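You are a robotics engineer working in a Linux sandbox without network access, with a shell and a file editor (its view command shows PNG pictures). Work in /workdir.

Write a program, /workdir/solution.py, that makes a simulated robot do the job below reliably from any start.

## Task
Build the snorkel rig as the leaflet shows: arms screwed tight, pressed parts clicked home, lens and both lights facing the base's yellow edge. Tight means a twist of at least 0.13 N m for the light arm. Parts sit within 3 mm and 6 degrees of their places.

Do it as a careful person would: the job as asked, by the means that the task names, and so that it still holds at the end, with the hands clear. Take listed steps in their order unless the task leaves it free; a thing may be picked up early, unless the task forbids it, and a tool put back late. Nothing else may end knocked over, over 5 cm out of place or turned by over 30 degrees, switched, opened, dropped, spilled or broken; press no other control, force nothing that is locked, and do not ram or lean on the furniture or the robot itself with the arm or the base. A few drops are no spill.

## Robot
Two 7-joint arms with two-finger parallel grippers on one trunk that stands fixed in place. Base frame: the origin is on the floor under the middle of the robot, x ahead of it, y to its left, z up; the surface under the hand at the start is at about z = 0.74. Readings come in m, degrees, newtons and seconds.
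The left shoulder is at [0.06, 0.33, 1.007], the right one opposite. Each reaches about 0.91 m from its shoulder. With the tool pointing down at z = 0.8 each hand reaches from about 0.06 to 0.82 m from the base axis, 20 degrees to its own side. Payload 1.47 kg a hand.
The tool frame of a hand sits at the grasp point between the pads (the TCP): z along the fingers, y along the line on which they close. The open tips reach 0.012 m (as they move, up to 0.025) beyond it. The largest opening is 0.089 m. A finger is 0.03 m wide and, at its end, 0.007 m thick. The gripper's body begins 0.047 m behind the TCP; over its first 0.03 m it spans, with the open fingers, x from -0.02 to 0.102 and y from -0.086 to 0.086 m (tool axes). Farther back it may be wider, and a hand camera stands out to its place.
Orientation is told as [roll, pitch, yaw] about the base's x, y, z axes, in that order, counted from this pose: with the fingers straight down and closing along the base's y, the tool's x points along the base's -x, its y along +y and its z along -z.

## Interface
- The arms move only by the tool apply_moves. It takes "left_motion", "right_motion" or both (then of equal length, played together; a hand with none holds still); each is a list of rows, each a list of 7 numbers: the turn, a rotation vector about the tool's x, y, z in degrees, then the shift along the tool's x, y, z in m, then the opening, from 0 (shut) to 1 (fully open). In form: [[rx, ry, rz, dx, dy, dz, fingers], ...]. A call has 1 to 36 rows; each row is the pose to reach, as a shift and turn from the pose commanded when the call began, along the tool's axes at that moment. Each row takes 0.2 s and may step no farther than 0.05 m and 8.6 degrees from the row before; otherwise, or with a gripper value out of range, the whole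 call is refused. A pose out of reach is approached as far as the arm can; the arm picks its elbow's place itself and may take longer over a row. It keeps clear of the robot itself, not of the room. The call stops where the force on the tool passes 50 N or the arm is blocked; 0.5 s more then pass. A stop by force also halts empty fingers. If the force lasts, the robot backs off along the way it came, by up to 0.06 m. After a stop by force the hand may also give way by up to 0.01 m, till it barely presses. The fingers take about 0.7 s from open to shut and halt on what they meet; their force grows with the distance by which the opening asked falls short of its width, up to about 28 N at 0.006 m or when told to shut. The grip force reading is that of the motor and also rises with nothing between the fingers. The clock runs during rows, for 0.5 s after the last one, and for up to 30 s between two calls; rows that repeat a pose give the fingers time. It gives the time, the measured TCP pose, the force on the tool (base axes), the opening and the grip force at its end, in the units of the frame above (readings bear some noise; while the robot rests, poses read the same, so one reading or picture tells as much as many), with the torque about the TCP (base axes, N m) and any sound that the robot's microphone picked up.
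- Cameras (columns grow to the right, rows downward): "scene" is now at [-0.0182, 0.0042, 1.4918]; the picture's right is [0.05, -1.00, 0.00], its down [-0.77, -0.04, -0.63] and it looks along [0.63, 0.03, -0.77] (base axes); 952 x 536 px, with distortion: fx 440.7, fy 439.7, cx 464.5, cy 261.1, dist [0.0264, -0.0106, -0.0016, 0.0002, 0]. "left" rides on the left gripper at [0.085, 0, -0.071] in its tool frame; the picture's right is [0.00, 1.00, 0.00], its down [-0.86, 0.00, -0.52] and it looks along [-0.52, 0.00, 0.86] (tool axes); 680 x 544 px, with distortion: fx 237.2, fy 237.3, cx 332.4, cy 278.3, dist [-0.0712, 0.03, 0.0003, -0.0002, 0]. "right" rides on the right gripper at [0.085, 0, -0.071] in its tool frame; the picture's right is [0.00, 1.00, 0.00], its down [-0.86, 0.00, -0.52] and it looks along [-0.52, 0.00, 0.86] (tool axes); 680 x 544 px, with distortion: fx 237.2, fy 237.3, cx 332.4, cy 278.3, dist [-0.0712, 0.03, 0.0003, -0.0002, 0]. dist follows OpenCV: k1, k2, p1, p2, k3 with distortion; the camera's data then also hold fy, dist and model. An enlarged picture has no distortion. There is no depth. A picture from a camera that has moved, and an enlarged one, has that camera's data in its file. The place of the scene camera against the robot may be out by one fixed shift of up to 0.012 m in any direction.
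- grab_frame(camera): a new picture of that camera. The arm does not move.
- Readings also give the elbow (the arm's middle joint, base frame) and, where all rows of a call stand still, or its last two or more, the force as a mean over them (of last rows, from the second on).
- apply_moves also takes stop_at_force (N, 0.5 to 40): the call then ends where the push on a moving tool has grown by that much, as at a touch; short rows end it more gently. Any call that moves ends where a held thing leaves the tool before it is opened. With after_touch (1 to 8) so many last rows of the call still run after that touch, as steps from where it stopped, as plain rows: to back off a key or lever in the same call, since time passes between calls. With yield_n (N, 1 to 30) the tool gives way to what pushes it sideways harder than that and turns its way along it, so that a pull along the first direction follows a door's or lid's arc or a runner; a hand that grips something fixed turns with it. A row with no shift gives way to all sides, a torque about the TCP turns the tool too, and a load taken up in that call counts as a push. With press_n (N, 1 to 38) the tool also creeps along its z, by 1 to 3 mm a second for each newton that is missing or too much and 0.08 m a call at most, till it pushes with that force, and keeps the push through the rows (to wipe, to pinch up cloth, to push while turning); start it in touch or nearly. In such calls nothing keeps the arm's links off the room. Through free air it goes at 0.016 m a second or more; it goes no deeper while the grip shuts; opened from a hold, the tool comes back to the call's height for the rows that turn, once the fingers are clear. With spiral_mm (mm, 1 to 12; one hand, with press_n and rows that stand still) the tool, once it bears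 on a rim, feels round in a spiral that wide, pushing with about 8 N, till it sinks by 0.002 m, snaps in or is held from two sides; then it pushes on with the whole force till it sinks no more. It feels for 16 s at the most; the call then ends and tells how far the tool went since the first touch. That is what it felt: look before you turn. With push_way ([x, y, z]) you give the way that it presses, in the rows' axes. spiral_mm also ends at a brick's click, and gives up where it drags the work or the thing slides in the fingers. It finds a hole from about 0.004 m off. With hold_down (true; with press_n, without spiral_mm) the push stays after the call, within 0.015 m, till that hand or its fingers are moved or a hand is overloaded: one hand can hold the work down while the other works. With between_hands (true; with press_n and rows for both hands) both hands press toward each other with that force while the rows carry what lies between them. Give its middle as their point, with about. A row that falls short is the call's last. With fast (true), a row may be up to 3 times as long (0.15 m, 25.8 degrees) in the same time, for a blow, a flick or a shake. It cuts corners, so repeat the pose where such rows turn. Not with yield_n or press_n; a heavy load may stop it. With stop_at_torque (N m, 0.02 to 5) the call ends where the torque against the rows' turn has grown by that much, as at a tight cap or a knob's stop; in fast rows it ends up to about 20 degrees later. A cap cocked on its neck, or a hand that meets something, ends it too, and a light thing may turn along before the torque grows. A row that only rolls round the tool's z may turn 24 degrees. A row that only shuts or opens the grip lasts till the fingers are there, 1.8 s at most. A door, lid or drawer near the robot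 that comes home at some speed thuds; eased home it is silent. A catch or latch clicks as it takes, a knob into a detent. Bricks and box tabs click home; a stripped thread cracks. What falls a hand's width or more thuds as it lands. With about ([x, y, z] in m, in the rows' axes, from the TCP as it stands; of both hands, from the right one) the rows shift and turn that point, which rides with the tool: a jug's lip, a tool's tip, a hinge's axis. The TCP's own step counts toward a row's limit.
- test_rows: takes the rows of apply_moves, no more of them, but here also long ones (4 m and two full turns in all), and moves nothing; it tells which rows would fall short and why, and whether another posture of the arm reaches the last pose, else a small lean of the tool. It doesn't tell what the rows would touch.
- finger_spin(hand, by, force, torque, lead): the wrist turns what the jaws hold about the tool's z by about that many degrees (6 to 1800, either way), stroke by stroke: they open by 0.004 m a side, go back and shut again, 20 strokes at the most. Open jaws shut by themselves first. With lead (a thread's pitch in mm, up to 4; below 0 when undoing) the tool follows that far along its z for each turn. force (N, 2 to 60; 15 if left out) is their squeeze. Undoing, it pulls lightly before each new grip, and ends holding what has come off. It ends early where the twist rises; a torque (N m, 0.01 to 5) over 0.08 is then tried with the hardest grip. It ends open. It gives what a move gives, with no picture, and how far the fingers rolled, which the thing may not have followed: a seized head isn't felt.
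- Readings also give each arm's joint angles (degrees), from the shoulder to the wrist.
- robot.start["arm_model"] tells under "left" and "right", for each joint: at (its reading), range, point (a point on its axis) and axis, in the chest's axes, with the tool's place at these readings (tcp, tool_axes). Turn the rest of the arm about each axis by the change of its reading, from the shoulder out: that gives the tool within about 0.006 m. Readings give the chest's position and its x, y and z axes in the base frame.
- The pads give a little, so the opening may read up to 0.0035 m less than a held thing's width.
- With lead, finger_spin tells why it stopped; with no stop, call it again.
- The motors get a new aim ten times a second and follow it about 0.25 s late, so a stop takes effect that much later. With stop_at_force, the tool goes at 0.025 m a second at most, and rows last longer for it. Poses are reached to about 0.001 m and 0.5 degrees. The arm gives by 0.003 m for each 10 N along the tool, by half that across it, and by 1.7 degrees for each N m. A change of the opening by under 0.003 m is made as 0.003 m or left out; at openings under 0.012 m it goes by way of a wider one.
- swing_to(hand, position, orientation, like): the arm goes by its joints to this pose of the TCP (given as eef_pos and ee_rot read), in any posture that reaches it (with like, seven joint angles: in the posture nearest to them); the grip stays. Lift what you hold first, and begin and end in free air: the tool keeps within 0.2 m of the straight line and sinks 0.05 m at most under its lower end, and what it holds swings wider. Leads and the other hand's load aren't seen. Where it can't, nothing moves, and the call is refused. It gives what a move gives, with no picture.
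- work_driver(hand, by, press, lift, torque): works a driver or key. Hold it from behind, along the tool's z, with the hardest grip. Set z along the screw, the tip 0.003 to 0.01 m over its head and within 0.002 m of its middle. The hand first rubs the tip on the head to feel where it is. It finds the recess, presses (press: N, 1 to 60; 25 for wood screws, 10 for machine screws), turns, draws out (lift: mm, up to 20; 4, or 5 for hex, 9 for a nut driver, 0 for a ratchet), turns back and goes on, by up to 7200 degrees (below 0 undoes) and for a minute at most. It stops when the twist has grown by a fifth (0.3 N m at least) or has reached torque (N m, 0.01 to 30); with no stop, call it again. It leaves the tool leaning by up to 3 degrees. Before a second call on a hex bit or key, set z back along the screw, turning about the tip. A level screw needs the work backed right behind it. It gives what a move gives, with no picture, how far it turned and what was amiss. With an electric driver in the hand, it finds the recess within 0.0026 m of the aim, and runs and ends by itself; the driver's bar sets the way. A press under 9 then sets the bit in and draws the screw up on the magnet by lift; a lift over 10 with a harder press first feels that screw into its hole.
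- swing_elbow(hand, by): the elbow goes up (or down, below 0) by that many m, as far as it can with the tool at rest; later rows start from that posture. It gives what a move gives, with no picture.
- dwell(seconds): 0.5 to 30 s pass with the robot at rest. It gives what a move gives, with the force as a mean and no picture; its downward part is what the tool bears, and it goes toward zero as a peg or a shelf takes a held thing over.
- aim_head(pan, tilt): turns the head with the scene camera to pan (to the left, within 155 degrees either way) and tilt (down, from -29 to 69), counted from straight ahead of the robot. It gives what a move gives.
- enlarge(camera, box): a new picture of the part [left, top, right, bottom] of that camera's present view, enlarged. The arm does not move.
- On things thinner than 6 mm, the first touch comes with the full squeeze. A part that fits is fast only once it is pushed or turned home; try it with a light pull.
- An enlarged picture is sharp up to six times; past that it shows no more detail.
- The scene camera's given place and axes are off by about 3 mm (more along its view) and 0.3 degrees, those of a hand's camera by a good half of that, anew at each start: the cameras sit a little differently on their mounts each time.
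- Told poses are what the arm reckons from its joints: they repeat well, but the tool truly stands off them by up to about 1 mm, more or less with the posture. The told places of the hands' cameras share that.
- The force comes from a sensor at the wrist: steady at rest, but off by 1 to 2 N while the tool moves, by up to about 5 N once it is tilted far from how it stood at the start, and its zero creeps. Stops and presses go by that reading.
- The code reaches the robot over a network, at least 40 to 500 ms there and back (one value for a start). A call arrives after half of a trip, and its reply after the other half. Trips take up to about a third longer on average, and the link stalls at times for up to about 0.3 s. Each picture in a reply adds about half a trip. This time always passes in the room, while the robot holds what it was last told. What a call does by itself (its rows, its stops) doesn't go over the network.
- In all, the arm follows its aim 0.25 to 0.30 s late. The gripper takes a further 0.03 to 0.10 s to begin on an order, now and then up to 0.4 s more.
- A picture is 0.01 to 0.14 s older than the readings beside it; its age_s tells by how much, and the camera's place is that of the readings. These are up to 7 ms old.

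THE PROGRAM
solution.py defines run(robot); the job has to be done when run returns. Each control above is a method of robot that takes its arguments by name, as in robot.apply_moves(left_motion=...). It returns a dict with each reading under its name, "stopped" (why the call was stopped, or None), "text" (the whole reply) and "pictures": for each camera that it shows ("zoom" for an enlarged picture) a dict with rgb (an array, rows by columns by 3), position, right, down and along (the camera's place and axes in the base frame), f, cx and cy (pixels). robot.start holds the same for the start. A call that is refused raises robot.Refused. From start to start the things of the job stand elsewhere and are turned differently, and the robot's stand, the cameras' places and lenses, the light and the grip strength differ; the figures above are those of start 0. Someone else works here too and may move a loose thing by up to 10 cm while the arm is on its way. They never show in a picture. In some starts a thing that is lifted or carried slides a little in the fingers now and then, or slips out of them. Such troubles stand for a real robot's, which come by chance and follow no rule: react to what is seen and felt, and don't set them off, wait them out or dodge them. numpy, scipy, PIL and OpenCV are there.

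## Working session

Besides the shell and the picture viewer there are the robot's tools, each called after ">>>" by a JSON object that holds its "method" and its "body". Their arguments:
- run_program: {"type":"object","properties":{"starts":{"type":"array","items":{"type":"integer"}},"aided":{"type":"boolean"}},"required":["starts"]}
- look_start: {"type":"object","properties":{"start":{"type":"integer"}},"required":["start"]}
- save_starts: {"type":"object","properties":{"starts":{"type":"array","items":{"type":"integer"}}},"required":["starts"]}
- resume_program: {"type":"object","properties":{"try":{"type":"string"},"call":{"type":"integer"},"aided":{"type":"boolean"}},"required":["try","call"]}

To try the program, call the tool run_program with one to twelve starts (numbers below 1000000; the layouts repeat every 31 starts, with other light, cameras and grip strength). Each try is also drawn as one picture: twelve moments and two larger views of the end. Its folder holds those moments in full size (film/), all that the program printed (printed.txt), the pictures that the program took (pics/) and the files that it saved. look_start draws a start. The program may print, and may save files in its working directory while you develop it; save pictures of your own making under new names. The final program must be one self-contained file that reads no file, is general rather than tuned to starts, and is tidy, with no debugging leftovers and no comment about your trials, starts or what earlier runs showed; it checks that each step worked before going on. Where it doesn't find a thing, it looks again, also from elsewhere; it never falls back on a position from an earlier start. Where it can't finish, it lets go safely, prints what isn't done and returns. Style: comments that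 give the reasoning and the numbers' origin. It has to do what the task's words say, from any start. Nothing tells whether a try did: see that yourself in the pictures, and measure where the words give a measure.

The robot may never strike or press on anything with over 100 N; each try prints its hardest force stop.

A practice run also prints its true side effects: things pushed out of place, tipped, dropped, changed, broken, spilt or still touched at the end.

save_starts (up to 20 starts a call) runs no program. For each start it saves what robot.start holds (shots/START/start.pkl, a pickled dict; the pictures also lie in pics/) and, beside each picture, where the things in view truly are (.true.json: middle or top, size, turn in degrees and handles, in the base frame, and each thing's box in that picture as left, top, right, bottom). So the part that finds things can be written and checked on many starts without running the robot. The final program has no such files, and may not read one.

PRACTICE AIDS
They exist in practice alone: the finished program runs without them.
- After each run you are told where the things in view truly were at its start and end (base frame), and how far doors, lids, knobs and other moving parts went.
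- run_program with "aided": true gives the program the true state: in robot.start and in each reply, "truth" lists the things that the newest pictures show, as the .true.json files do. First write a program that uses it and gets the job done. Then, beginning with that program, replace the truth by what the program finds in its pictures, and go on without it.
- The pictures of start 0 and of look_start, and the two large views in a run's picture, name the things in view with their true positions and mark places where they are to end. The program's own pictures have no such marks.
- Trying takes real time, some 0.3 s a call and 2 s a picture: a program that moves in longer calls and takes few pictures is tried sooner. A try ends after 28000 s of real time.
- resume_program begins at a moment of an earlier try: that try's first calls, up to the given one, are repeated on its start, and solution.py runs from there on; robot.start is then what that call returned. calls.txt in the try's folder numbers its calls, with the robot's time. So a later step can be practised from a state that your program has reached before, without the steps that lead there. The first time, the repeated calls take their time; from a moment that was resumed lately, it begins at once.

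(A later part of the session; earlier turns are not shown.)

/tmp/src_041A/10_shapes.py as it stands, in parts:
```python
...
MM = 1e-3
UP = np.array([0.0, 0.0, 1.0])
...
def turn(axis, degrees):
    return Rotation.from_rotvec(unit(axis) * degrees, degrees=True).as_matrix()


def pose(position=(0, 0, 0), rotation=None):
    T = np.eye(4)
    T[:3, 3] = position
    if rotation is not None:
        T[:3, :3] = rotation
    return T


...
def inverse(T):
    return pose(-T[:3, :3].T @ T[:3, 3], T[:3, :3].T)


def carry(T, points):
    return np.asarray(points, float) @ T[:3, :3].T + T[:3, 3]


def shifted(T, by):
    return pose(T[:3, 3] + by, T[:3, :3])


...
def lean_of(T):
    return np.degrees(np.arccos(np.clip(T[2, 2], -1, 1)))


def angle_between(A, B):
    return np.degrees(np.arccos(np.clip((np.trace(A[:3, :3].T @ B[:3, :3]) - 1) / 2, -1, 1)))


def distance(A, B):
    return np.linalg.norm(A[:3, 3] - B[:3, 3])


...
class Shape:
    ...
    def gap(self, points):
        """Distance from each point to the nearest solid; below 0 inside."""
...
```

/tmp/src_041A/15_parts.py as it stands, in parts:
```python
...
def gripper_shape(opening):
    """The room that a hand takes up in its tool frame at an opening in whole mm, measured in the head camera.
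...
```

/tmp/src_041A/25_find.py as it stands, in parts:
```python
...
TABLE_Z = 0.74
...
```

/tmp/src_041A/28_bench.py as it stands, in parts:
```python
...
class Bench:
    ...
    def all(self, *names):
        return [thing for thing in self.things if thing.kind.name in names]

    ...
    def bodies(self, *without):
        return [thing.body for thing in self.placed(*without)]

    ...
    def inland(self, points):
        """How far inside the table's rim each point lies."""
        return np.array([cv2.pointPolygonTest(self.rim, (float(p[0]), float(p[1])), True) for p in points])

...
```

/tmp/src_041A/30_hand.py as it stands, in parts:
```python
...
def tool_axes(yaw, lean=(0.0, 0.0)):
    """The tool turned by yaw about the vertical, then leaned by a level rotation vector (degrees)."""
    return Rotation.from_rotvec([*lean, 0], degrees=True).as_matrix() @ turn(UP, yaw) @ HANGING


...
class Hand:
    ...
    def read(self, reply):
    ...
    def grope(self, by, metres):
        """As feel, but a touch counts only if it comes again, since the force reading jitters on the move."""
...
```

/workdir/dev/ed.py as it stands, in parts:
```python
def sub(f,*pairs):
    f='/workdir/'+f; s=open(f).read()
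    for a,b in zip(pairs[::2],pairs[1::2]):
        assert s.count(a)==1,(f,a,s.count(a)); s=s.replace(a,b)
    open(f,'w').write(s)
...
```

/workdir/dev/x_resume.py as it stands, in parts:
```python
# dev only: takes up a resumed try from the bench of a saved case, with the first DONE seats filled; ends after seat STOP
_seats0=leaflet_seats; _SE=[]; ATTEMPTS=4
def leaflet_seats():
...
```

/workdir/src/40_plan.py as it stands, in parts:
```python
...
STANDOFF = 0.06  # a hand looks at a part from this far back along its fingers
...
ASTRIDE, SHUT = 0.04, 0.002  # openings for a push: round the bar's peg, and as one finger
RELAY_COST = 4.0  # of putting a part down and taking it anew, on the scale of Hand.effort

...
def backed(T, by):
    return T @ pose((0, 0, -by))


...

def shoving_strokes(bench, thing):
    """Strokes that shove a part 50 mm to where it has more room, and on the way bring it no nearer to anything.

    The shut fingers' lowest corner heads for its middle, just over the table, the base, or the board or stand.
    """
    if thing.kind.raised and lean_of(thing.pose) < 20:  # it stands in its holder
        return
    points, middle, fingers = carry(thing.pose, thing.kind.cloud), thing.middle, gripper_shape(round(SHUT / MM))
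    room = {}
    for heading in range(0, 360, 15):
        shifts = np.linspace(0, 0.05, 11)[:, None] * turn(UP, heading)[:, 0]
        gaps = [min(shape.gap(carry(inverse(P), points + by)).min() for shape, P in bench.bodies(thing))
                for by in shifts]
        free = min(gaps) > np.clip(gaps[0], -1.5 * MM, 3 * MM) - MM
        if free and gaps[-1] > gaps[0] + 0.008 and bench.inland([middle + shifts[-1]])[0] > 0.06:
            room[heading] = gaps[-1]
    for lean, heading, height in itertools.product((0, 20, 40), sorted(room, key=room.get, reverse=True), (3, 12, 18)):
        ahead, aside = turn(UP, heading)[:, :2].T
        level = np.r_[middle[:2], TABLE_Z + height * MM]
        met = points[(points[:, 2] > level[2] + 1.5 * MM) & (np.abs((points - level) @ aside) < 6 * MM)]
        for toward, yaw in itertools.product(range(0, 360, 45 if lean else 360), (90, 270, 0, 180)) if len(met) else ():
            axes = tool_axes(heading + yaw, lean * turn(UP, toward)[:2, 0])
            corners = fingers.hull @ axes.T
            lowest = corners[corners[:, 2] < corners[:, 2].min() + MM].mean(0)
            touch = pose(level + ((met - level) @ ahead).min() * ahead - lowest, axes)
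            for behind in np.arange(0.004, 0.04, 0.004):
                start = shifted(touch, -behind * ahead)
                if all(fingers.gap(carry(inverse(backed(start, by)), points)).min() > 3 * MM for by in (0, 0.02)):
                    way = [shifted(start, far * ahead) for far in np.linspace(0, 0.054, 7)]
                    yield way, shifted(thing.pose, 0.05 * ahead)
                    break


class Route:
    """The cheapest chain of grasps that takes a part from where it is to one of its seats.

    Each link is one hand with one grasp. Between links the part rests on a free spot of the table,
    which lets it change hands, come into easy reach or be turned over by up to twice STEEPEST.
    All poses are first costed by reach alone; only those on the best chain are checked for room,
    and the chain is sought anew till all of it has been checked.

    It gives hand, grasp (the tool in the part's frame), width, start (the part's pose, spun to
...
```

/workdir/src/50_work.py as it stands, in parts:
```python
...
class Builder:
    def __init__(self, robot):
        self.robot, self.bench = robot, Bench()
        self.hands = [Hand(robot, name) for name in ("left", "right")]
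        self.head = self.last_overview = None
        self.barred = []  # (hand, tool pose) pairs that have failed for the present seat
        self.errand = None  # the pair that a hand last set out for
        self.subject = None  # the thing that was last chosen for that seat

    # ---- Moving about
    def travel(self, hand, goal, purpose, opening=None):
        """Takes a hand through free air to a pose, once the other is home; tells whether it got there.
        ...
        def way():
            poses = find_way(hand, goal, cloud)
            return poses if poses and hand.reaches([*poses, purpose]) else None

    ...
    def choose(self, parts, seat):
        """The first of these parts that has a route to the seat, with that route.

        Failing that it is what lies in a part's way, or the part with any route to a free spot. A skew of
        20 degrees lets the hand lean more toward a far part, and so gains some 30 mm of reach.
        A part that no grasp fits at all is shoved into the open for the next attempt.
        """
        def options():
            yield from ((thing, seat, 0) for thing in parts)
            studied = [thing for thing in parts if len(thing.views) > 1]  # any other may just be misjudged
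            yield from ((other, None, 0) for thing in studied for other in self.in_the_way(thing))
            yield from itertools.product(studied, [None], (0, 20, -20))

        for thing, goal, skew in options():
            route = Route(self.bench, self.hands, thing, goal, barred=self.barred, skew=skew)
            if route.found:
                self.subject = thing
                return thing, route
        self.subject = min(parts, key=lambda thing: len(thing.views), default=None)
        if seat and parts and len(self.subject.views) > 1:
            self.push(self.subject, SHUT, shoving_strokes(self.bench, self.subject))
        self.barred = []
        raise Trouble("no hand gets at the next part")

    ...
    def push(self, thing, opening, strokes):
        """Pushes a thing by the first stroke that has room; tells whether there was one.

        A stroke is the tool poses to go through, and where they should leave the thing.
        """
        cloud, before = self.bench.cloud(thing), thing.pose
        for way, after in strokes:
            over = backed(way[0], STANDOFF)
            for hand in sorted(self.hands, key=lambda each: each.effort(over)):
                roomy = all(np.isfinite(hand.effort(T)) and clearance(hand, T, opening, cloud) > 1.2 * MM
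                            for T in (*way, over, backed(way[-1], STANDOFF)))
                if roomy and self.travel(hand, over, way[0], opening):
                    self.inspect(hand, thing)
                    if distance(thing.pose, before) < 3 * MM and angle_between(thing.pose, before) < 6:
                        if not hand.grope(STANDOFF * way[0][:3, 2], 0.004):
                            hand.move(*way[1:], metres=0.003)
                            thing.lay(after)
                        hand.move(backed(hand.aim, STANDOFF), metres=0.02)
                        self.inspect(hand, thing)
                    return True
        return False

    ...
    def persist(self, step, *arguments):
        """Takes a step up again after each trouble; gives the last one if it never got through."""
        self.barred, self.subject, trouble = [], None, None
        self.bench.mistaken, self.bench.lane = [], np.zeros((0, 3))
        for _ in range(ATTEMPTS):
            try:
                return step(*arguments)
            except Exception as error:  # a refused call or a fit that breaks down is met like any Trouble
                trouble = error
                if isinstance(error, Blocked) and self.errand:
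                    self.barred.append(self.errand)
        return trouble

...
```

```bash
cd /workdir && cat dev/trace.py | cut -c1-260; dev/mkr /tmp/c199.pkl 4 5; head -c 300 /tmp/x_par.py
```

```text
# ---- dev tracing (never part of the final file)
import pickle as _pk, time as _tm, traceback as _tb, os as _os
from PIL import Image as _Im, ImageDraw as _Dr
_LOG=open('log.txt','w'); _S=dict(t=0,n=0,calls=0,b=None,v=0); _os.makedirs('ov',exist_ok=True); _os.makedirs('cases',exist_ok=True)
np.set_printoptions(suppress=True,linewidth=250)
def say(*a): print(f"[{_S['t']:.0f}s c{_S['calls']}]",*a,file=_LOG,flush=True)
def mm(v): return np.round(np.asarray(v)*1e3,1)
def fp(T): return 'None' if T is None else f"{mm(T[:3,3])}y{yaw_of(T):.1f}l{lean_of(T):.1f}"
def ft(T): y,l=yaw_and_lean(T); return f"{mm(T[:3,3]).round().astype(int)}y{y:.0f}l{np.round(l).astype(int)}"
def fd(A,B,about=None): d=offset_from(A,B,B[:3,3] if about is None else about); return f"d{mm(d[3:])}r{np.degrees(d[:3]).round(1)}"
_NAMES={'rig base':'base','white dive camera':'camera','anti-fog cartridge':'cartridge','dive filter':'filter','bridge bar':'bar','blue grip':'grip','orange float':'float','dive housing':'housing','housing lid':'lid','bubble level':'level','light arm':'arm','d
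class _Robot:
    def __init__(s,r): s._r=r
    def __getattr__(s,k):
        f=getattr(s._r,k)
        if k in('start','Refused'): return f
        def g(**kw):
            _S['calls']+=1
            try: r=f(**kw)
            except s._r.Refused as x: say('REFUSED',k,str(x)[:200]); raise
            _S['text']=r.get('text',''); _S['t']=r.get('clock',_S['t']) or _S['t']
            if 'truth' in r: _S['truth']=r['truth']
            if k in('apply_moves','finger_spin','swing_to','dwell'):
                h=kw.get('hand') or ('left' if 'left_motion' in kw else 'right'); o={a:b for a,b in kw.items() if not a.endswith('_motion') and a not in('position','orientation','like','hand','push_way','stop_at_force')}
                extra={a:b for a,b in r.items() if not a.startswith(('left','right','chest','head','truth','pictures','text','clock','stopped'))}
                st=r['stopped']; st='FORCE' if st and 'as much as was asked' in st and k=='apply_moves' else st
                if o or (st and st!='FORCE') or extra or k=='finger_spin' or _S.get('tool') is not None:
                    at=fd(pose(r[h+'_eef_pos'],_S['tool'][:3,:3]),_S['tool']).split('r')[0] if _S.get('tool') is not None else mm(r[h+'_eef_pos'])
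                    say(f"   {k[:5]} {h[0]} {o or ''} {at} F{r[h+'_wrist_force']} Tz{r[h+'_wrist_torque'][2]} w{r[h+'_opening']*1e3:.1f} {st or ''} {extra or ''}")
            return r
        return g
def _draw(view,things,tag,zone=None):
    im=_Im.fromarray((view.rgb*1.4).clip(0,255).astype('uint8')); d=_Dr.Draw(im)
    for i,(s,T) in enumerate(things):
        p,a,w,o=view.edges_of(s,T,[*things[:i],*things[i+1:]])
        for (u,v),oo in zip(view.project(p),o): d.rectangle([u,v,u+1,v+1] if view.size[0]<900 else [u,v,u,v],fill=(0,255,255) if oo.any() else (255,0,255))
    _S['n']+=1; d.text((4,16),f"{_S['n']} {tag}",fill=(255,255,0)); im.save(f"ov/{_S['n']:03d}_{tag}.jpg",quality=88); return f"#{_S['n']}"
def _pv(v): return dict(png=cv2.imencode('.png',v.rgb)[1],pose=v.pose,f=v.focal[1],c=v.centre)
def _case(tag,b,hand,views,**k):
    _pk.dump(dict(tag=tag,views=[_pv(v) for v in views],things=[(t.kind.name,t.loose,t.seat) for t in b.things],rim=b.rim,truth=_S.get('truth',[]),
        hand=hand and dict(name=hand.name,aim=hand.aim,pose=hand.pose,opening=hand.opening,hold=hand.hold,held=hand.held and b.things.index(hand.held),width=hand.width,rgb=hand.camera.table_rgb,on_tool=hand.camera.on_tool),**k),open(f"cases/{_S['n']:03d}_{tag}
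def _wrap(cls,name,before=None,after=None):
    if not hasattr(cls,name): return
    f=getattr(cls,name)
    def g(self,*a,**k):
        c=before(self,*a) if before else None; err=r=None
        try: r=f(self,*a,**k); return r
        except Trouble as e: err=e; raise
        except Exception as e:
            if name in('fill','set_up','park','stage'): say('EXC',_tb.format_exc()[-700:]); print('EXC',repr(e)[:100])
            err=e; raise
        finally:
            try: after and after(self,c,r,err,*a)
            except Exception: say('trace error',_tb.format_exc()[-300:])
    setattr(cls,name,g)
def _truth_err(kind,T):
    c=[t for t in _S.get('truth',[]) if _NAMES.get(t['name'])==kind.name]
    if not c or T is None: return ''
    h=carry(T,kind.shape.hull); m=(h.min(0)+h.max(0))/2 if _S.get('bbox') else carry(T,kind.shape.middle); t=min(c,key=lambda t:np.linalg.norm(m-t['centre']))
    return f"err{mm(m-t['centre'])}"+(f"y{wrapped(yaw_of(T)-t['yaw'],kind.period):.0f}" if kind.period and t['tilt']<20 else '')+f"t{t['tilt']}/{lean_of(T):.0f}" if np.linalg.norm(m-t['centre'])<.04 else ''
_sc=Finder.score
def _score(s,kind,T,*a):
    r=_sc(s,kind,T,*a); _S['sc'].append((r[0],T,s.view,r[1])); return r
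Finder.score=_score; _S['sc']=[]
_fit=fit
def fit(views,things,known,reach=3*MM,others=(),prior=None,zone=None):
    r=_fit(views,things,known,reach,others,prior,zone); _S['fit']=(views,things,prior,r); _S['mets'].append(r[1]); return r
_S['mets']=[]
def _reset(x=None): _S['sc']=[]; _S['mets']=[]; return x
def _a_pin(s,c,r,e,finder,thing,radius):
    k,T=thing.kind,thing.pose; h=_S['hand']
    say('LOW inspect' if r<.62 else 'inspect',k.name,h.name[0],fp(T) if radius>.02 else '',fd(T,c,carry(c,k.shape.middle)),round(r,2),f'n{len(thing.views)}',_truth_err(k,T),_draw(finder.view,[(k.shape,T)],'in_'+k.name))
    _case('in_'+k.name,s,h,[finder.view],index=s.things.index(thing),before=c,T=T)
def _a_hold(s,c,r,e,hand,*a):
    k=hand.held.kind; T=hand.aim@hand.hold; sc=[x[0] for x in _S['sc']]; vs=_S['fit'][0]
    say('SLID hold' if r else 'hold',k.name,f'w{hand.opening*1e3:.1f}',fd(hand.hold,c,np.array([0,0,.019])),np.round([sc[0],max(sc[1:])] if len(sc)>1 else sc,2),_truth_err(k,T),e or '',_draw(vs[0],[(k.shape,T)],'hold_'+k.name))
    _case('hold_'+k.name,s.bench,hand,vs,before=c)
def _a_rig(s,c,r,e,vs,others):
    b=s.bench; m=_S['mets']; say('LOW rig' if max(m)<.5 else 'rig',fd(b.base.pose,c),f'met{max(m):.2f}/{len(m)}',_truth_err(b.base.kind,b.base.pose),e or '',_draw(vs[0],[b.base.body,*b.riders(b.base,b.base.pose),*others],'rig')); _S['wide']=vs
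def _a_sight(s,c,r,e,hand,seat):
    if e: return
    vs,th,nom,(T,met)=_S['fit']; rc=seat.receiver.thing if seat.receiver else s.bench.base
    say('LOW mouth' if met<.45 else 'mouth',rc.kind.name,fd(T,nom,seat.zone(s.bench)[0].mean(0)),f'met{met:.2f}',*[_draw(v,[(rc.kind.shape,T),(hand.held.kind.shape,hand.aim@hand.hold)]+s.bench.bodies(rc),'mouth_'+seat.kind.name) for v in vs])
    _case('sight_'+seat.kind.name,s.bench,hand,_S['wide'],zone=seat.zone(s.bench),receiver=s.bench.things.index(rc))
def _a_verify(s,c,r,e,hand,thing,seat,felt=False):
    k=thing.kind; sc,T,v,ins=_S['sc'][0]; vs=_S['fit'][0]
    if len(vs)>1: say('LOW second look',np.round([x[0] for x in _S['sc']],2),_draw(vs[0],[(k.shape,T)],'ver2_'+k.name))
    if thing.loose is not None: T=thing.loose
    say('verify' if seat.thing and sc>.5 else 'LOW verify',k.name,'seated' if seat.thing else 'loose' if thing.loose is not None else 'absent',fd(inverse(s.bench.base.pose)@T,seat.place,carry(seat.place,k.shape.middle)),np.round([sc,max(x[0] for x in _S['sc'])
    _case('ver_'+k.name,s.bench,hand,[v],index=s.bench.things.index(thing),T=T)
def _a_route(s,c,r,e,bench,hands,thing,seat,holder=None,*a):
    L=_S.get('links')
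    if holder and s.found and len(L)==1 or s.found and not seat and not holder and not a and _S.get('quiet'): return
    say('route' if s.found and len(L)==2 and seat else 'ROUTE',thing.kind.name,'held' if holder else '',f'{_tm.process_time()-c:.1f}s',' '.join(f"{hands[h].name[0]}{lean_of(s.poses[p]@s.tools[g]@pose(rotation=HANGING)):.0f}({s.cost[p,h,g]:.1f})d{1e3*s.firmness
def _a_seek(s,c,r,e,finder,things,rounds):
    if not things or _S.get('pin'): return
    out=[]
    for t,b in zip(things,c[1]):
        sc=finder.rating(t.kind,t.pose,s.bodies(t)) if t.pose is not None else 0
        if len(things)<8 or sc<.65: out.append(f"{t.kind.name}:{sc:.2f}"+('' if len(things)>=8 or t.pose is None else ' kept' if t.pose is b else f' {fp(t.pose)}'+('' if b is None else f' moved{distance(b,t.pose)*1e3:.0f}')+' '+_truth_err(t.kind,t.pose)))
    say('SEEK','far' if rounds is FROM_AFAR else 'near',f'{_tm.process_time()-c[0]:.0f}s',*out,_draw(finder.view,s.bodies(),'survey'))
    _case('survey',s,None,[finder.view],missing=[s.things.index(t) for t in things])
def _tool(T): _S['tool']=T
def _set(k,v): _S[k]=v
_wrap(Builder,'study',lambda s,t:say('STUDY',t.kind.name))
_wrap(Builder,'note_strays',None,lambda s,*a:s.bench.strays and say('strays',[(len(p),mm(p.mean(0)).round().tolist()) for p in s.bench.strays[:5]]))
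_wrap(Builder,'examine',lambda s,h,*a:_set('hand',h))
_wrap(Bench,'pin_down',lambda s,f,t,*a:(_set('pin',1),_reset(t.pose))[1],lambda *a:(_set('pin',0),_a_pin(*a)))
_wrap(Builder,'measure_hold',lambda s,h,*a:_reset(h.hold),_a_hold)
_wrap(Builder,'locate_rig',lambda s,*a:_reset(s.bench.base.pose),_a_rig)
_wrap(Builder,'sight',None,_a_sight)
_wrap(Builder,'verify',lambda *a:_reset(),_a_verify)
_wrap(Builder,'drive',lambda s,h,seat,level:_tool(pose((*h.aim[:2,3],level),h.aim[:3,:3])),lambda s,c,r,e,*a:(_tool(None),r is False and say('STUCK')))
_wrap(Builder,'let_go',lambda *a:_tool(None))
_wrap(Builder,'hunt',lambda s,t,*a:say('HUNT',t.kind.name))
_wrap(Builder,'fill',lambda s,seat:say('=====',seat.kind.name,mm(seat.place[:3,3]),f'cpu{_tm.process_time():.0f}'),lambda s,c,r,e,seat:(_tool(None),e and say('TROUBLE',e)))
_wrap(Builder,'travel',lambda s,*a:_S['t'],lambda s,c,r,e,h,goal,*a:say('go' if r else 'NOGO',h.name[0],ft(goal),f"{_S['t']-c:.0f}s",'' if r else f"q{h.joints.round().astype(int)} at {ft(h.pose)} {e or ''}"))
_wrap(Hand,'reaches',None,lambda s,c,r,e,*a:r or say('UNREACH',_S.get('text','')[:300]))
_wrap(Hand,'follow',None,lambda s,c,r,e,poses:r is False and say('SHORT',s.name[0],ft(s.pose),'for',ft(poses[-1]),s.joints.round().astype(int)))
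_wrap(Hand,'swing_home',lambda s:(s.joints,_S['t']),lambda s,c,r,e:say('swing',s.name[0],c[0].round().astype(int),s.joints.round().astype(int),f"{_S['t']-c[1]:.0f}s",e or ''))
_wrap(Builder,'set_up',None,lambda s,c,r,e:say('set up',e or '',f"met{max(_S['mets'][-81:]):.2f}",*[t.kind.name+_truth_err(t.kind,t.pose)[3:].split(']')[0] for t in s.bench.placed() if _truth_err(t.kind,t.pose)]))
_wrap(Route,'chain',None,lambda s,c,r,e,*a:_set('links',r))
_wrap(Route,'__init__',lambda *a:_tm.process_time(),_a_route)
_wrap(Builder,'stage',lambda *a:_set('quiet',1),lambda *a:_set('quiet',0))
_wrap(Builder,'choose',lambda *a:_set('quiet',0))
_wrap(Bench,'seek',lambda s,f,things,*a:(_tm.process_time(),[t.pose for t in things]),_a_seek)
_wrap(HandCamera,'calibrate',lambda s:s.on_tool,lambda s,c,r,e,*a:say('mount',s.name,fd(s.on_tool,c)))
def _fk(m,q):
    T=pose((0,0,1.007)); pts=[]
    for p,ax,at,a in zip(np.array(m['point']),np.array(m['axis']),m['at'],q):
        pts.append(carry(T,p)); R=turn(ax,a-at); T=T@pose(p-R@p,R)
    return np.array(pts)
def _near(s,c,r,e,*a):
    b=_S['b']
    if b is None or not b.robot.start.get('arm_model') or b.bench.rim is None or b.bench.base.pose is None or distance(s.pose,s.home)<.03: return
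    P=_fk(b.robot.start['arm_model'][s.name] if 'arm_model' in b.robot.start else None,s.joints); W=P[4]; miss=np.linalg.norm(s.wrists(s.pose)-W,axis=1).min()
    cl=b.bench.cloud(); way=P[3]-W; t=np.clip((cl-W)@way/(way@way),0,1)[:,None]; gap=np.linalg.norm(cl-W-t*way,axis=1).min()
    key=(round(miss*100),round(gap*100))
    if (miss>.03 or gap<.078) and key!=_S.get('key'): _S['key']=key; say('NEAR',s.name[0],f'wrist off {miss*1e3:.0f} gap {gap*1e3:.0f}',ft(s.pose),s.joints.round().astype(int))
_wrap(Hand,'follow',None,_near)
_wrap(Builder,'build',lambda s:_set('b',s))
_wrap(Builder,'park',None,None)
_run=run
def run(robot):
    try: _run(_Robot(robot))
    except Exception: say('EXC',_tb.format_exc()); print('EXC',_tb.format_exc()[-200:])
    say('END',f'cpu{_tm.process_time():.0f}')
_wrap(Bench,'check_heading',lambda s,*a:_reset(s.base.pose),lambda s,c,r,e,*a:(s.base.pose is not c or len(_S['mets'])>1) and say('HEADING',fd(s.base.pose,c),np.round([_S['mets'][0],max(_S['mets'])],2),_truth_err(s.base.kind,s.base.pose)))
_wrap(Builder,'stage',lambda *a:say('===== stage'),lambda s,c,r,e,*a:e and say('TROUBLE',e))
_wrap(Builder,'peck',lambda *a:say('PECK'))
DONE,STOP=4,5; MOST_CALLS,MOST_SECONDS=250,420
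RIM=[[0.2250000238418579, -0.6399999856948853], [1.0299999713897705, -0.6399999856948853], [1.0299999713897705, 0.6100000143051147], [0.2250000238418579, 0.6100000143051147]]
THINGS=[([[0.17901524192483048, 0.9838463005767693, 0.0, 0.63], [-0.9838463005
```

>>> {"method": "resume_program", "body": {"try": "041_start199", "call": 161}}

```text
start 199: the program ran to its end; ended at 449 s after 78 calls; force stops 0; side effects: none; picture: runs/042_start199/film.png
truly, at the start (base frame, m): rig base middle [0.63, -0.092, 0.797], turned -80.0 degrees; white dive camera middle [0.714, -0.44, 0.766], turned -152.0 degrees; anti-fog cartridge middle [0.452, -0.356, 0.766], turned -77.0 degrees; dive filter middle [0.633, -0.35, 0.78], turned -84.0 degrees; bridge bar middle [0.784, -0.045, 0.748], turned 91.0 degrees; blue grip middle [0.512, 0.036, 0.782], turned -11.0 degrees; orange float middle [0.452, 0.393, 0.761], turned -57.0 degrees; orange float middle [0.835, 0.362, 0.761], turned -73.0 degrees; blue grip middle [0.566, 0.123, 0.782], turned -126.0 degrees; orange float middle [0.745, -0.25, 0.761], turned -148.0 degrees; orange float middle [0.461, -0.073, 0.761], turned 169.0 degrees; dive housing middle [0.537, -0.317, 0.761], turned -151.0 degrees; housing lid middle [0.777, -0.358, 0.753], turned -16.0 degrees; bubble level middle [0.505, -0.497, 0.748], turned -28.0 degrees; light arm middle [0.702, 0.296, 0.809], turned -88.0 degrees; dive light middle [0.465, 0.263, 0.755], turned 170.0 degrees
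truly, at the end (base frame, m): rig base middle [0.63, -0.092, 0.797], turned -80.0 degrees; white dive camera middle [0.629, -0.084, 0.781], turned -79.0 degrees; anti-fog cartridge middle [0.637, -0.124, 0.781], turned 100.0 degrees; dive filter middle [0.549, -0.142, 0.742], turned 7.0 degrees; bridge bar middle [0.784, -0.045, 0.748], turned 91.0 degrees; blue grip middle [0.512, 0.036, 0.782], turned -11.0 degrees; orange float middle [0.452, 0.393, 0.761], turned -57.0 degrees; orange float middle [0.835, 0.362, 0.761], turned -73.0 degrees; blue grip middle [0.566, 0.123, 0.782], turned -126.0 degrees; orange float middle [0.745, -0.25, 0.761], turned -148.0 degrees; orange float middle [0.461, -0.073, 0.761], turned 169.0 degrees; dive housing middle [0.624, -0.093, 0.772], turned -80.0 degrees; housing lid middle [0.631, -0.091, 0.8], turned 100.0 degrees; bubble level middle [0.505, -0.497, 0.748], turned -28.0 degrees; light arm middle [0.702, 0.296, 0.809], turned -88.0 degrees; dive light middle [0.465, 0.263, 0.755], turned 170.0 degrees
Stopped: no hand gets at the next part. Not mounted: filter
```

```bash
cd /workdir && cut -c1-220 runs/042_start199/log.txt; ls runs/042_start199/ov; sed -n 200,262p src/15_parts.py; grep -n -A6 '"filter", filter_shape' src/15_parts.py
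```

```text
[290s c3] mount left d[ 2.2  0.9 -2.3]r[-0.   0.   0.1]
[295s c5] swing l [-142   52  136  119  -34  101   40] [-142   52  136  119  -34  101   40] 1s 
[296s c8] mount right d[-0.  -0.8  1.4]r[-0.   0.1 -0. ]
[301s c10] swing r [-154   44  140  120  -27   95   32] [-142   52  136  119  -34  101   40] 1s 
[302s c13] head 0.6471401189459479
[302s c13] ===== filter [ -8.  -26.6  14.4] cpu16
[302s c14] ROUTE filter  11.7s r45(5.5)d3w21 r40(5.3)d3w21 l50(5.6)d3w21 l40(4.0)d3w21 r0(1.0)d8w5 r0(1.1)d8w5
[326s c16] go r [ 551 -219  847]y-167l[0 0] 25s 
[326s c17] inspect filter r [ 597.4 -241.9  748. ]y7.0l89.7 d[3.7 1.2 1. ]r[-3.  -9.   2.2] 0.96 n1  #1
[326s c17] ROUTE filter  0.2s NONE
[326s c17] TROUBLE no hand gets at the next part
[326s c17] ===== filter [ -8.  -26.6  14.4] cpu30
[330s c19] STUDY filter
[335s c22] go r [ 554 -218  848]y-167l[0 0] 5s 
[335s c23] inspect filter r [ 595.2 -241.3  747. ]y6.6l89.6 d[-2.   0.7 -1. ]r[ 0.  -0.1 -0.4] 0.96 n1  #2
[340s c25] go r [ 506 -193  847]y-47l[0 0] 5s 
[340s c26] inspect filter r [ 595.5 -241.4  748.9]y7.4l91.2 d[ 0.2 -0.1  1. ]r[-1.3 -1.9  0.2] 0.93 n2  #3
[340s c26] ROUTE filter  0.2s NONE
[340s c26] ROUTE filter  0.3s NONE
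[340s c26] ROUTE filter  0.3s NONE
[340s c26] ROUTE filter  0.3s NONE
[340s c26] ROUTE filter  0.3s NONE
[348s c29] go r [ 627 -244  837]y-135l[0 0] 8s 
[348s c30] inspect filter r [ 595.7 -241.5  748.7]y7.2l90.4 d[ 0.2 -0.1  0.2]r[ 0.8 -0.   0.1] 0.93 n3  #4
[359s c34] LOW inspect filter r [ 602.4 -189.3  740. ]y95.1l87.0 d[ 12.6 -20.5  -6.5]r[ 0.8  5.2 89. ] 0.26 n1  #5
[359s c34] TROUBLE the filter isn't where it was
[359s c34] ===== filter [ -8.  -26.6  14.4] cpu38
[365s c40] SEEK far 1s filter:0.96 [ 590.6 -241.1  743. ]y7.3l89.5  #6
[365s c40] STUDY filter
[372s c43] go r [ 548 -218  843]y-167l[0 0] 7s 
[372s c44] inspect filter r [ 591.8 -241.4  741.9]y6.4l90.3 d[ 1.7 -0.2 -1.6]r[-1.3  3.2 -0.8] 0.97 n1  #7
[377s c46] go r [ 518 -260  842]y73l[0 0] 5s 
[377s c47] inspect filter r [ 592.1 -240.9  743.6]y6.7l91.6 d[0.1 0.5 1. ]r[-0.9 -3.   0.3] 0.93 n2  #8
[377s c47] ROUTE filter  0.2s NONE
[377s c47] ROUTE filter  0.3s NONE
[377s c47] ROUTE filter  0.3s NONE
[377s c47] ROUTE filter  0.3s NONE
[377s c47] ROUTE filter  0.3s NONE
[386s c50] go r [ 613 -271  828]y120l[20  0] 10s 
[386s c51] inspect filter r [ 592. -241.  743.]y6.5l90.3 d[ 0.1 -0.1  0.2]r[ 1.1  0.8 -0.3] 0.91 n3  #9
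[397s c55] inspect filter r [ 573.5 -210.5  744.1]y6.8l89.5 d[  6.3 -12.9   1.7]r[1.9 1.3 0.1] 0.94 n1  #10
[397s c55] TROUBLE no hand gets at the next part
[397s c55] ===== filter [ -8.  -26.6  14.4] cpu47
[405s c58] swing r [-77 -34  28 121  15  89 -14] [-142   52  136  119  -34  101   40] 3s 
[405s c59] STUDY filter
[410s c62] go r [ 531 -189  844]y-163l[0 0] 5s 
[410s c63] inspect filter r [ 571.6 -208.3  742. ]y7.3l90.1 d[-2.2  2.1 -2.4]r[-0.5 -0.   0.6] 0.96 n1  #11
[415s c65] go r [ 501 -232  842]y77l[0 0] 5s 
[415s c66] inspect filter r [ 571.8 -208.1  742.9]y7.3l90.1 d[0.2 0.2 0.8]r[-0.  -0.5  0. ] 0.89 n2  #12
[415s c66] ROUTE filter  3.3s NONE
[415s c66] ROUTE filter  1.9s NONE
[415s c66] ROUTE filter  2.0s NONE
[415s c66] ROUTE filter  1.8s NONE
[415s c66] ROUTE filter  2.0s NONE
[435s c69] go r [ 593 -238  828]y120l[20  0] 20s 
[435s c70] inspect filter r [ 571.8 -208.   743. ]y7.4l90.2 d[-0.   0.1  0.1]r[-0.  -0.3  0. ] 0.93 n3  #13
[445s c74] inspect filter r [ 552.1 -175.4  742.8]y7.9l89.1 d[  4.9 -10.7   0.5]r[0.9 0.4 0.6] 0.95 n1  #14
[445s c74] TROUBLE no hand gets at the next part
[449s c75] END cpu65
001_in_filter.jpg
002_in_filter.jpg
003_in_filter.jpg
004_in_filter.jpg
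005_in_filter.jpg
006_survey.jpg
007_in_filter.jpg
008_in_filter.jpg
009_in_filter.jpg
010_in_filter.jpg
011_in_filter.jpg
012_in_filter.jpg
013_in_filter.jpg
014_in_filter.jpg
        self.spins = [pose(rotation=turn(UP, angle)) for angle in range(0, 360, period or 15)]
        self.alike = self.spins + [pose((0, 0, self.shape.top), turn(X, 180)) @ spin for spin in self.spins if tube]
        pivot = self.shape.middle if pivot is None else pivot
        self.likenesses = [nudged(pose(), np.r_[np.radians(each), 0, 0, 0], pivot) for each in likenesses]
        self.downs = np.array([-(R @ same[:3, :3])[2] for R in self.stable + self.fallen for same in self.alike])
        self.grasps = [(T, width, firmness, rank + 3 * (unit(carry(T, HAND_EYE) - self.shape.middle) @ blind > 0.85))
                       for rank, pinch in enumerate(pinches) for T, width, firmness in self.grasps_on(*pinch)]

    @staticmethod
    def grasps_on(axis, *block):
        """(tool pose in the part's frame, width, firmness) for every way round to pinch this block.

        Firmness is the depth of the grip, but far less on a mere stub or off the part's middle, where
        a push would tip it. A stub may also lie near a corner of the pads, which lets a leaning hand
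        reach down to it. A low part can be turned over with the pads' corners off the table only
        between leans of 35 and 55 degrees, and no more than 4.8 mm deep. A plate that lies flat is taken by
        its edges with those corners, which end 1.4 mm over the table.
        """
        low, high = np.array(block, float).T * MM
        middle, size = (low + high) / 2, high - low
        face = np.stack(np.meshgrid(*np.linspace(low, high, 25).T), -1).reshape(-1, 3) - middle
        width, stub, plate = size @ axis, size.max() < 0.012, axis[1] == 0 and 0 < size[1] < 6 * MM
        turning = (35, 145, 215, 325) if not stub and (size * (1 - axis)).max() < 0.02 else ()
        for closing, angle in itertools.product((axis, -axis), (*range(0, 360, 10), *turning)):
            along = turn(closing, angle) @ (Y if axis[2] else -Z)
            across = np.cross(closing, along)
            axes, tips = np.c_[across, closing, along], along * tip_reach(width)
            depths = DEPTHS if angle % 10 == 0 else [0.0048]
            for aside, depth in itertools.product((-0.01, 0, 0.01) if stub else (0,), depths):
                covered = face[np.abs(face @ across - aside) < 0.012] @ along
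                if depth < np.ptp(covered) + 0.012:
                    tcp = middle + across * aside + along * (covered.min() + depth) - tips
                    firmness = min(depth, 6 * MM) / 2 if stub else depth / 10 if abs(middle[0]) > 0.02 else depth
                    yield pose(tcp, axes), width, firmness
            if plate and abs(along[1]) > 0.5:
                down = Y * np.sign(along[1])
                corner = 0.015 * across * np.sign(round(across @ down, 3))
                yield pose(middle + down * (size[1] / 2 - 1.4 * MM) - corner - tips, axes), width, 3 * MM

    def nearest_alike(self, T, other):
        """Of the poses that leave the thing as it is at T, the one that is turned least from another."""
        return min((T @ same for same in self.alike), key=lambda P: angle_between(P, other))

    def lying(self, rotation, x, y, floor):
        """Its pose with this rotation and its middle over (x, y), resting on a level floor."""
        lowest = (self.shape.hull @ rotation[2]).min()
        middle = rotation @ self.shape.middle
        return pose((x - middle[0], y - middle[1], floor - lowest), rotation)

    def all_yaws(self, rotations, place, floor, step=None):
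        """Poses at a place for these rotations, by default in steps that move its ends by some 5 mm."""
        step = step or np.clip(np.degrees(5 * MM / self.shape.radius), 3, 10)
        return [self.lying(turn(UP, yaw) @ R, *place[:2], floor) for R in rotations
                for yaw in np.arange(0, max(self.period, 1) if abs(R[2, 2]) > 0.999 else 360, step)]


def rolled_by(*degrees):
    """The directions of a part that point down when it has rolled so far about its y, to either side."""
    return [turn(Y, side * angle) @ -Z for angle in degrees for side in (1, -1)]


def round_pinch(radius, z):
    return [(Y, (0, 0), (-radius, radius), z)]
284:    Kind("filter", filter_shape, "red", 1, 180, fallen=(Y, X, turn(Y, -12) @ X), raised=6,
285-         pinches=[(axis, (-10.6, 10.6), (-2.45, 2.45), (38, 68)) for axis in (Y, X)]
286-         + [(Y, (-17.5, 17.5), (-2.55, 2.55), (0, 35))]),
287-    Kind("board", board_shape, "wood", 1, 180),
288-    Kind("stand", stand_shape, "wood", 1, 180),
289-    Kind("rest", rest_shape, "wood", 1, 180),
290-    Kind("arm", arm_shape, "black", 2, 0, fallen=[turn(Y, -3.4) @ X], raised=12, pinches=round_pinch(7.8, (20, 104))),
```

```bash
cd /workdir && python3 - <<'EOF'
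exec(open('/workdir/dev/ed.py').read())
f='src/50_work.py'
sub(f,'''        if seat and parts and len(self.subject.views) > 1:
            self.push(self.subject, SHUT, shoving_strokes(self.bench, self.subject))
        self.barred = []
''','''        self.barred = []
        if seat and parts and len(self.subject.views) > 1:
            self.push(self.subject, SHUT, shoving_strokes(self.bench, self.subject))
''')
f='src/40_plan.py'
s=open(f).read()
a=s.index("def shoving_strokes("); b=s.index("class Route:")
new='''def shoving_strokes(bench, thing):
    """Strokes that shove a part to where it has more room, and on the way bring it no nearer to anything.

    The shut fingers' lowest corner heads for its middle, just over the table, the base, or the board or stand.
    """
    if thing.kind.raised and lean_of(thing.pose) < 20:  # it stands in its holder
        return
    points, middle, fingers = carry(thing.pose, thing.kind.cloud), thing.middle, gripper_shape(round(SHUT / MM))
    path, room = np.linspace(0, SHOVE, 13), {}
    for heading in range(0, 360, 15):
        ahead = turn(UP, heading) @ X
        gaps = [min(shape.gap(carry(inverse(P), points + far * ahead)).min() for shape, P in bench.bodies(thing))
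                for far in path]
        free = min(gaps) > np.clip(gaps[0], -1.5 * MM, 3 * MM) - MM
        if free and gaps[-1] > gaps[0] + 0.008 and bench.inland([middle + SHOVE * ahead])[0] > 0.06:
            room[heading] = gaps[-1]

    leans = [(0, 0), *(turn(UP, toward)[:2, 0] * lean for lean in (20, 40) for toward in range(0, 360, 45))]
    for heading, height in itertools.product(sorted(room, key=room.get, reverse=True), np.array([3, 12, 18]) * MM):
        ahead, aside, _ = turn(UP, heading).T
        level = np.r_[middle[:2], TABLE_Z + height]
        met = points[(points[:, 2] > level[2] + 2 * MM - height / 6 * (height < 5 * MM)) & (np.abs((points - level) @ aside) < 6 * MM)]
        if not len(met):
            continue
        for lean, yaw in itertools.product(leans, (90, 270, 0, 180)):
            axes = tool_axes(heading + yaw, lean)
            corners = fingers.hull @ axes.T
            lowest = corners[corners[:, 2] < corners[:, 2].min() + MM].mean(0)
            touch = pose(level + ((met - level) @ ahead).min() * ahead - lowest, axes)
            for start in (shifted(touch, -behind * ahead) for behind in path[1:8]):
                if all(fingers.gap(carry(inverse(backed(start, by)), points)).min() > 3 * MM for by in (0, 0.02)):
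                    yield [shifted(start, far * ahead) for far in path[::2]], shifted(thing.pose, 0.9 * SHOVE * ahead)
                    break


'''.replace("level[2] + 2 * MM - height / 6 * (height < 5 * MM))","level[2] + 1.5 * MM)")
open(f,'w').write(s[:a]+new+s[b:])
sub(f,"RELAY_COST =","SHOVE = 0.06  # even aslant, this takes a part clear by an open finger's 25 mm\nRELAY_COST =")
EOF
sed -i 's/ATTEMPTS=4/ATTEMPTS=7/' dev/x_resume.py; dev/mkr /tmp/c199.pkl 4 5
```

```text
(no output)
```

>>> {"method": "resume_program", "body": {"try": "041_start199", "call": 161}}

```text
start 199: the program ran to its end; ended at 626 s after 152 calls; force stops 0; side effects: none; picture: runs/043_start199/film.png
truly, at the start (base frame, m): rig base middle [0.63, -0.092, 0.797], turned -80.0 degrees; white dive camera middle [0.714, -0.44, 0.766], turned -152.0 degrees; anti-fog cartridge middle [0.452, -0.356, 0.766], turned -77.0 degrees; dive filter middle [0.633, -0.35, 0.78], turned -84.0 degrees; bridge bar middle [0.784, -0.045, 0.748], turned 91.0 degrees; blue grip middle [0.512, 0.036, 0.782], turned -11.0 degrees; orange float middle [0.452, 0.393, 0.761], turned -57.0 degrees; orange float middle [0.835, 0.362, 0.761], turned -73.0 degrees; blue grip middle [0.566, 0.123, 0.782], turned -126.0 degrees; orange float middle [0.745, -0.25, 0.761], turned -148.0 degrees; orange float middle [0.461, -0.073, 0.761], turned 169.0 degrees; dive housing middle [0.537, -0.317, 0.761], turned -151.0 degrees; housing lid middle [0.777, -0.358, 0.753], turned -16.0 degrees; bubble level middle [0.505, -0.497, 0.748], turned -28.0 degrees; light arm middle [0.702, 0.296, 0.809], turned -88.0 degrees; dive light middle [0.465, 0.263, 0.755], turned 170.0 degrees
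truly, at the end (base frame, m): rig base middle [0.63, -0.091, 0.797], turned -80.0 degrees; white dive camera middle [0.629, -0.084, 0.781], turned -80.0 degrees; anti-fog cartridge middle [0.636, -0.124, 0.781], turned 100.0 degrees; dive filter middle [0.583, -0.202, 0.742], turned 7.0 degrees; bridge bar middle [0.784, -0.045, 0.748], turned 91.0 degrees; blue grip middle [0.512, 0.036, 0.782], turned -11.0 degrees; orange float middle [0.452, 0.393, 0.761], turned -57.0 degrees; orange float middle [0.835, 0.362, 0.761], turned -73.0 degrees; blue grip middle [0.566, 0.123, 0.782], turned -126.0 degrees; orange float middle [0.745, -0.25, 0.761], turned -148.0 degrees; orange float middle [0.461, -0.073, 0.761], turned 169.0 degrees; dive housing middle [0.624, -0.092, 0.772], turned -80.0 degrees; housing lid middle [0.631, -0.091, 0.8], turned 100.0 degrees; bubble level middle [0.505, -0.497, 0.748], turned -28.0 degrees; light arm middle [0.702, 0.296, 0.809], turned -88.0 degrees; dive light middle [0.465, 0.263, 0.755], turned 170.0 degrees
Stopped: no hand gets at the next part. Not mounted: filter
```

```bash
cd /workdir; cut -c1-200 runs/043_start199/log.txt | grep -v 'ROUTE filter  .* NONE'
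```

```text
[290s c3] mount left d[ 2.2  0.8 -2.3]r[-0.   0.   0.1]
[295s c5] swing l [-142   52  136  119  -34  101   40] [-142   52  136  119  -34  101   40] 1s 
[296s c8] mount right d[-0.  -0.8  1.4]r[-0.   0.1 -0. ]
[300s c10] swing r [-154   44  140  120  -27   95   32] [-142   52  136  119  -34  101   40] 1s 
[302s c13] head 0.6422970175265632
[302s c13] ===== filter [ -8.  -26.6  14.4] cpu15
[302s c14] ROUTE filter  11.1s r45(5.5)d3w21 r40(5.3)d3w21 l50(5.6)d3w21 l40(4.0)d3w21 r0(1.0)d8w5 r0(1.1)d8w5
[325s c16] go r [ 551 -219  847]y-167l[0 0] 23s 
[325s c17] inspect filter r [ 597.5 -241.9  746.1]y4.2l82.0 d[4.9 1.  3.6]r[3.7 0.1 0.7] 0.87 n1  #1
[325s c17] ROUTE filter  15.2s r39(5.1)d3w21 r30(4.8)d3w21 l50(5.6)d3w21 l40(4.0)d3w21 r0(1.0)d8w5 r0(1.1)d8w5
[346s c20] go r [ 585 -230  828]y-83l[39 -4] 21s 
[346s c21] inspect filter r [ 597.  -241.6  748.9]y6.8l89.6 d[-1.5  0.5 -1.7]r[-6.6 -9.9  1. ] 0.92 n2  #2
[363s c26] go l [ 598 -198  836]y15l[  0 -20] 18s 
[363s c27] inspect filter l [ 597.  -241.6  749.1]y7.1l90.2 d[-0.   0.  -0.2]r[-0.6 -0.1  0.1] 0.82 n3  #3
[375s c31] inspect filter l [ 594.7 -241.4  742.3]y8.2l89.7 d[49.1 14.  -6.6]r[-2.1 15.3  1.4] 0.96 n1  #4
[375s c31] TROUBLE no hand gets at the next part
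[375s c31] ===== filter [ -8.  -26.6  14.4] cpu47
[383s c34] STUDY filter
[388s c37] go r [ 551 -218  842]y-167l[0 0] 5s 
[388s c38] inspect filter r [ 594.8 -242.4  742.7]y7.6l90.6 d[ 0.4 -0.9 -0.1]r[-1.4  3.1 -0.6] 0.96 n1  #5
[393s c40] go r [ 520 -261  842]y73l[0 0] 5s 
[393s c41] inspect filter r [ 595.  -241.4  744.1]y7.6l90.4 d[0.2 1.  1.5]r[ 0.6 -2.5 -0.1] 0.91 n2  #6
[393s c41] ROUTE filter  6.4s r30(4.9)d3w21 r30(4.5)d3w21
[414s c44] go r [ 576 -217  824]y-102l[29 -7] 21s 
[414s c45] inspect filter r [ 594.8 -240.8  744.3]y7.6l90.8 d[-0.1  0.6 -0.1]r[-0.4 -0.4  0. ] 0.9 n3  #7
[422s c50] TROUBLE the hand met something over the filter
[422s c50] ===== filter [ -8.  -26.6  14.4] cpu63
[428s c53] STUDY filter
[434s c57] go r [ 552 -217  844]y-167l[0 0] 6s 
[434s c58] inspect filter r [ 592.6 -241.5  741.3]y8.0l90.3 d[-2.5 -0.8 -2.8]r[0.  3.3 0.4] 0.96 n1  #8
[438s c60] go r [ 502 -193  841]y-47l[0 0] 4s 
[438s c61] inspect filter r [ 592.7 -241.3  742.1]y7.8l89.8 d[0.2 0.3 1.1]r[ 1.  -3.2 -0.2] 0.96 n2  #9
[449s c66] go r [ 617 -287  817]y-45l[40  0] 11s 
[449s c67] inspect filter r [ 593.7 -241.7  740.8]y8.4l88.0 d[ 0.7 -0.5 -0.2]r[1.7 0.8 0.6] 0.9 n3  #10
[458s c71] SHORT r [ 576 -212  782]y-46l[39  1] for [ 574 -206  771]y-45l[40  0] [-175  -31  174  113   56   54 -176]
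[458s c71] TROUBLE the right hand didn't get through
[458s c71] ===== filter [ -8.  -26.6  14.4] cpu71
[466s c74] STUDY filter
[471s c77] go r [ 550 -218  842]y-167l[0 0] 5s 
[471s c78] inspect filter r [ 593.9 -243.2  741.1]y7.7l90.6 d[ 0.6 -1.5 -1.3]r[-2.9  2.  -0.7] 0.98 n1  #11
[475s c80] go r [ 519 -262  841]y73l[0 0] 5s 
[475s c81] inspect filter r [ 594.1 -242.9  742.3]y7.6l90.6 d[0.2 0.4 1.2]r[ 0.3 -2.1 -0. ] 0.92 n2  #12
[493s c87] go r [ 618 -289  817]y-45l[40  0] 18s 
[493s c88] inspect filter r [ 592.8 -242.   743.6]y6.8l92.6 d[-0.7  0.9  0.1]r[-2.  -0.6 -0.9] 0.84 n3  #13
[505s c92] SHORT r [ 578 -208  774]y-46l[39  1] for [ 576 -208  771]y-45l[40  0] [-175  -32  175  112   56   53 -176]
[505s c92] TROUBLE the right hand didn't get through
[505s c92] ===== filter [ -8.  -26.6  14.4] cpu78
[512s c99] SEEK far 1s filter:0.32 kept #14
[512s c99] STUDY filter
[520s c102] go r [ 550 -218  842]y-167l[0 0] 8s 
[520s c103] inspect filter r [ 584.3 -236.2  741.1]y7.4l90.1 d[-8.9  5.8 -1. ]r[2.4 1.1 0.7] 0.95 n1  #15
[524s c105] go r [ 494 -189  841]y-46l[0 0] 5s 
[524s c106] inspect filter r [ 584.7 -235.3  742.3]y7.6l90.2 d[0.3 0.9 1.2]r[ 0.1 -0.9  0.1] 0.91 n2  #16
[542s c109] go r [ 569 -220  818]y-150l[ 28 -28] 17s 
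[542s c110] inspect filter r [ 585.6 -235.9  741. ]y8.3l89.4 d[ 0.5 -0.7 -0.8]r[0.7 0.7 0.7] 0.9 n3  #17
[548s c114] inspect filter r [ 586.2 -235.7  741.2]y8.1l90.2 d[ 0.6  0.2 -0.4]r[-0.8 -0.1 -0.1] 0.86 n3  #18
[548s c114] TROUBLE no hand gets at the next part
[548s c114] ===== filter [ -8.  -26.6  14.4] cpu93
[552s c116] STUDY filter
[557s c119] go r [ 543 -213  841]y-166l[0 0] 5s 
[557s c120] inspect filter r [ 585.  -235.6  742. ]y7.2l90.0 d[-0.6  0.2  0.9]r[ 0.2  0.5 -1. ] 0.96 n1  #19
[562s c122] go r [ 511 -256  842]y74l[0 0] 4s 
[562s c123] inspect filter r [ 585.3 -235.3  743. ]y7.4l90.6 d[0.2 0.3 0.7]r[-0.5 -0.4  0.2] 0.92 n2  #20
[579s c126] go r [ 570 -220  818]y-150l[ 28 -28] 17s 
[579s c127] inspect filter r [ 585.3 -235.2  743. ]y7.5l90.9 d[-0.1  0.1 -0.1]r[-0.2 -0.2  0.1] 0.9 n3  #21
[585s c131] inspect filter r [ 585.9 -235.1  742. ]y7.3l90.0 d[ 0.7  0.2 -0.6]r[ 0.8  0.2 -0.2] 0.94 n3  #22
[585s c131] TROUBLE no hand gets at the next part
[585s c131] ===== filter [ -8.  -26.6  14.4] cpu104
[589s c133] STUDY filter
[594s c136] go r [ 543 -212  842]y-166l[0 0] 5s 
[594s c137] inspect filter r [ 585.3 -235.7  742. ]y7.5l90.0 d[-0.7 -0.6  0.1]r[-0.1  0.4  0.2] 0.97 n1  #23
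[599s c139] go r [ 511 -256  842]y74l[0 0] 4s 
[599s c140] inspect filter r [ 585.2 -235.1  742.1]y7.5l90.0 d[-0.1  0.5  0. ]r[ 0.  -0.3  0. ] 0.93 n2  #24
[616s c143] go r [ 570 -220  818]y-150l[ 28 -28] 17s 
[616s c144] inspect filter r [ 585.4 -235.4  742.4]y7.5l90.2 d[ 0.1 -0.3  0.3]r[-0.3  0.8  0. ] 0.92 n3  #25
[622s c148] inspect filter r [ 585.4 -235.4  741.9]y7.6l89.8 d[-0.  -0.  -0.3]r[ 0.5 -0.7  0. ] 0.9 n3  #26
[622s c148] TROUBLE no hand gets at the next part
[626s c149] END cpu116
```

```bash
cd /workdir && python3 - <<'EOF'
exec(open('/workdir/dev/ed.py').read())
f='src/50_work.py'
sub(f,'''        """Pushes a thing by the first stroke that has room; tells whether there was one.
''','''        """Pushes a thing by the first new stroke that has room; tells whether there was one.
''','''        for way, after in strokes:
''','''        for way, after in strokes:
            if any(distance(T, way[0]) < 0.015 and angle_between(T, way[0]) < 25 for T in self.pushed):
                continue
''','''self.travel(hand, over, way[0], opening):''','''self.travel(hand, over, way[-1], opening):''',
'''                        if not hand.grope(STANDOFF * way[0][:3, 2], 0.004):
''','''                        self.pushed.append(way[0])
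                        if not hand.grope(STANDOFF * way[0][:3, 2], 0.004):
''','''        self.errand = None  #''','''        self.pushed = []  # tool poses from which a push has begun for that seat
        self.errand = None  #''','''        self.barred, self.subject, trouble = [], None, None''','''        self.barred, self.pushed, self.subject, trouble = [], [], None, None''')
f='src/40_plan.py'
sub(f,'''    leans = [(0, 0), *(turn(UP, toward)[:2, 0] * lean for lean in (20, 40) for toward in range(0, 360, 45))]
    for heading, height in itertools.product(sorted(room, key=room.get, reverse=True), np.array([3, 12, 18]) * MM):
''','''    for lean, heading, height in itertools.product((0, 20, 35), sorted(room, key=room.get, reverse=True), (3, 13, 19)):
''','TABLE_Z + height]','TABLE_Z + height * MM]','''        for lean, yaw in itertools.product(leans, (90, 270, 0, 180)):
            axes = tool_axes(heading + yaw, lean)
''','''        for toward, yaw in itertools.product(range(0, 360, 45) if lean else [0], (90, 270, 0, 180)):
            axes = tool_axes(heading + yaw, lean * turn(UP, toward)[:2, 0])
''')
EOF
dev/mkr /tmp/c199.pkl 4 5
```

```text
(no output)
```

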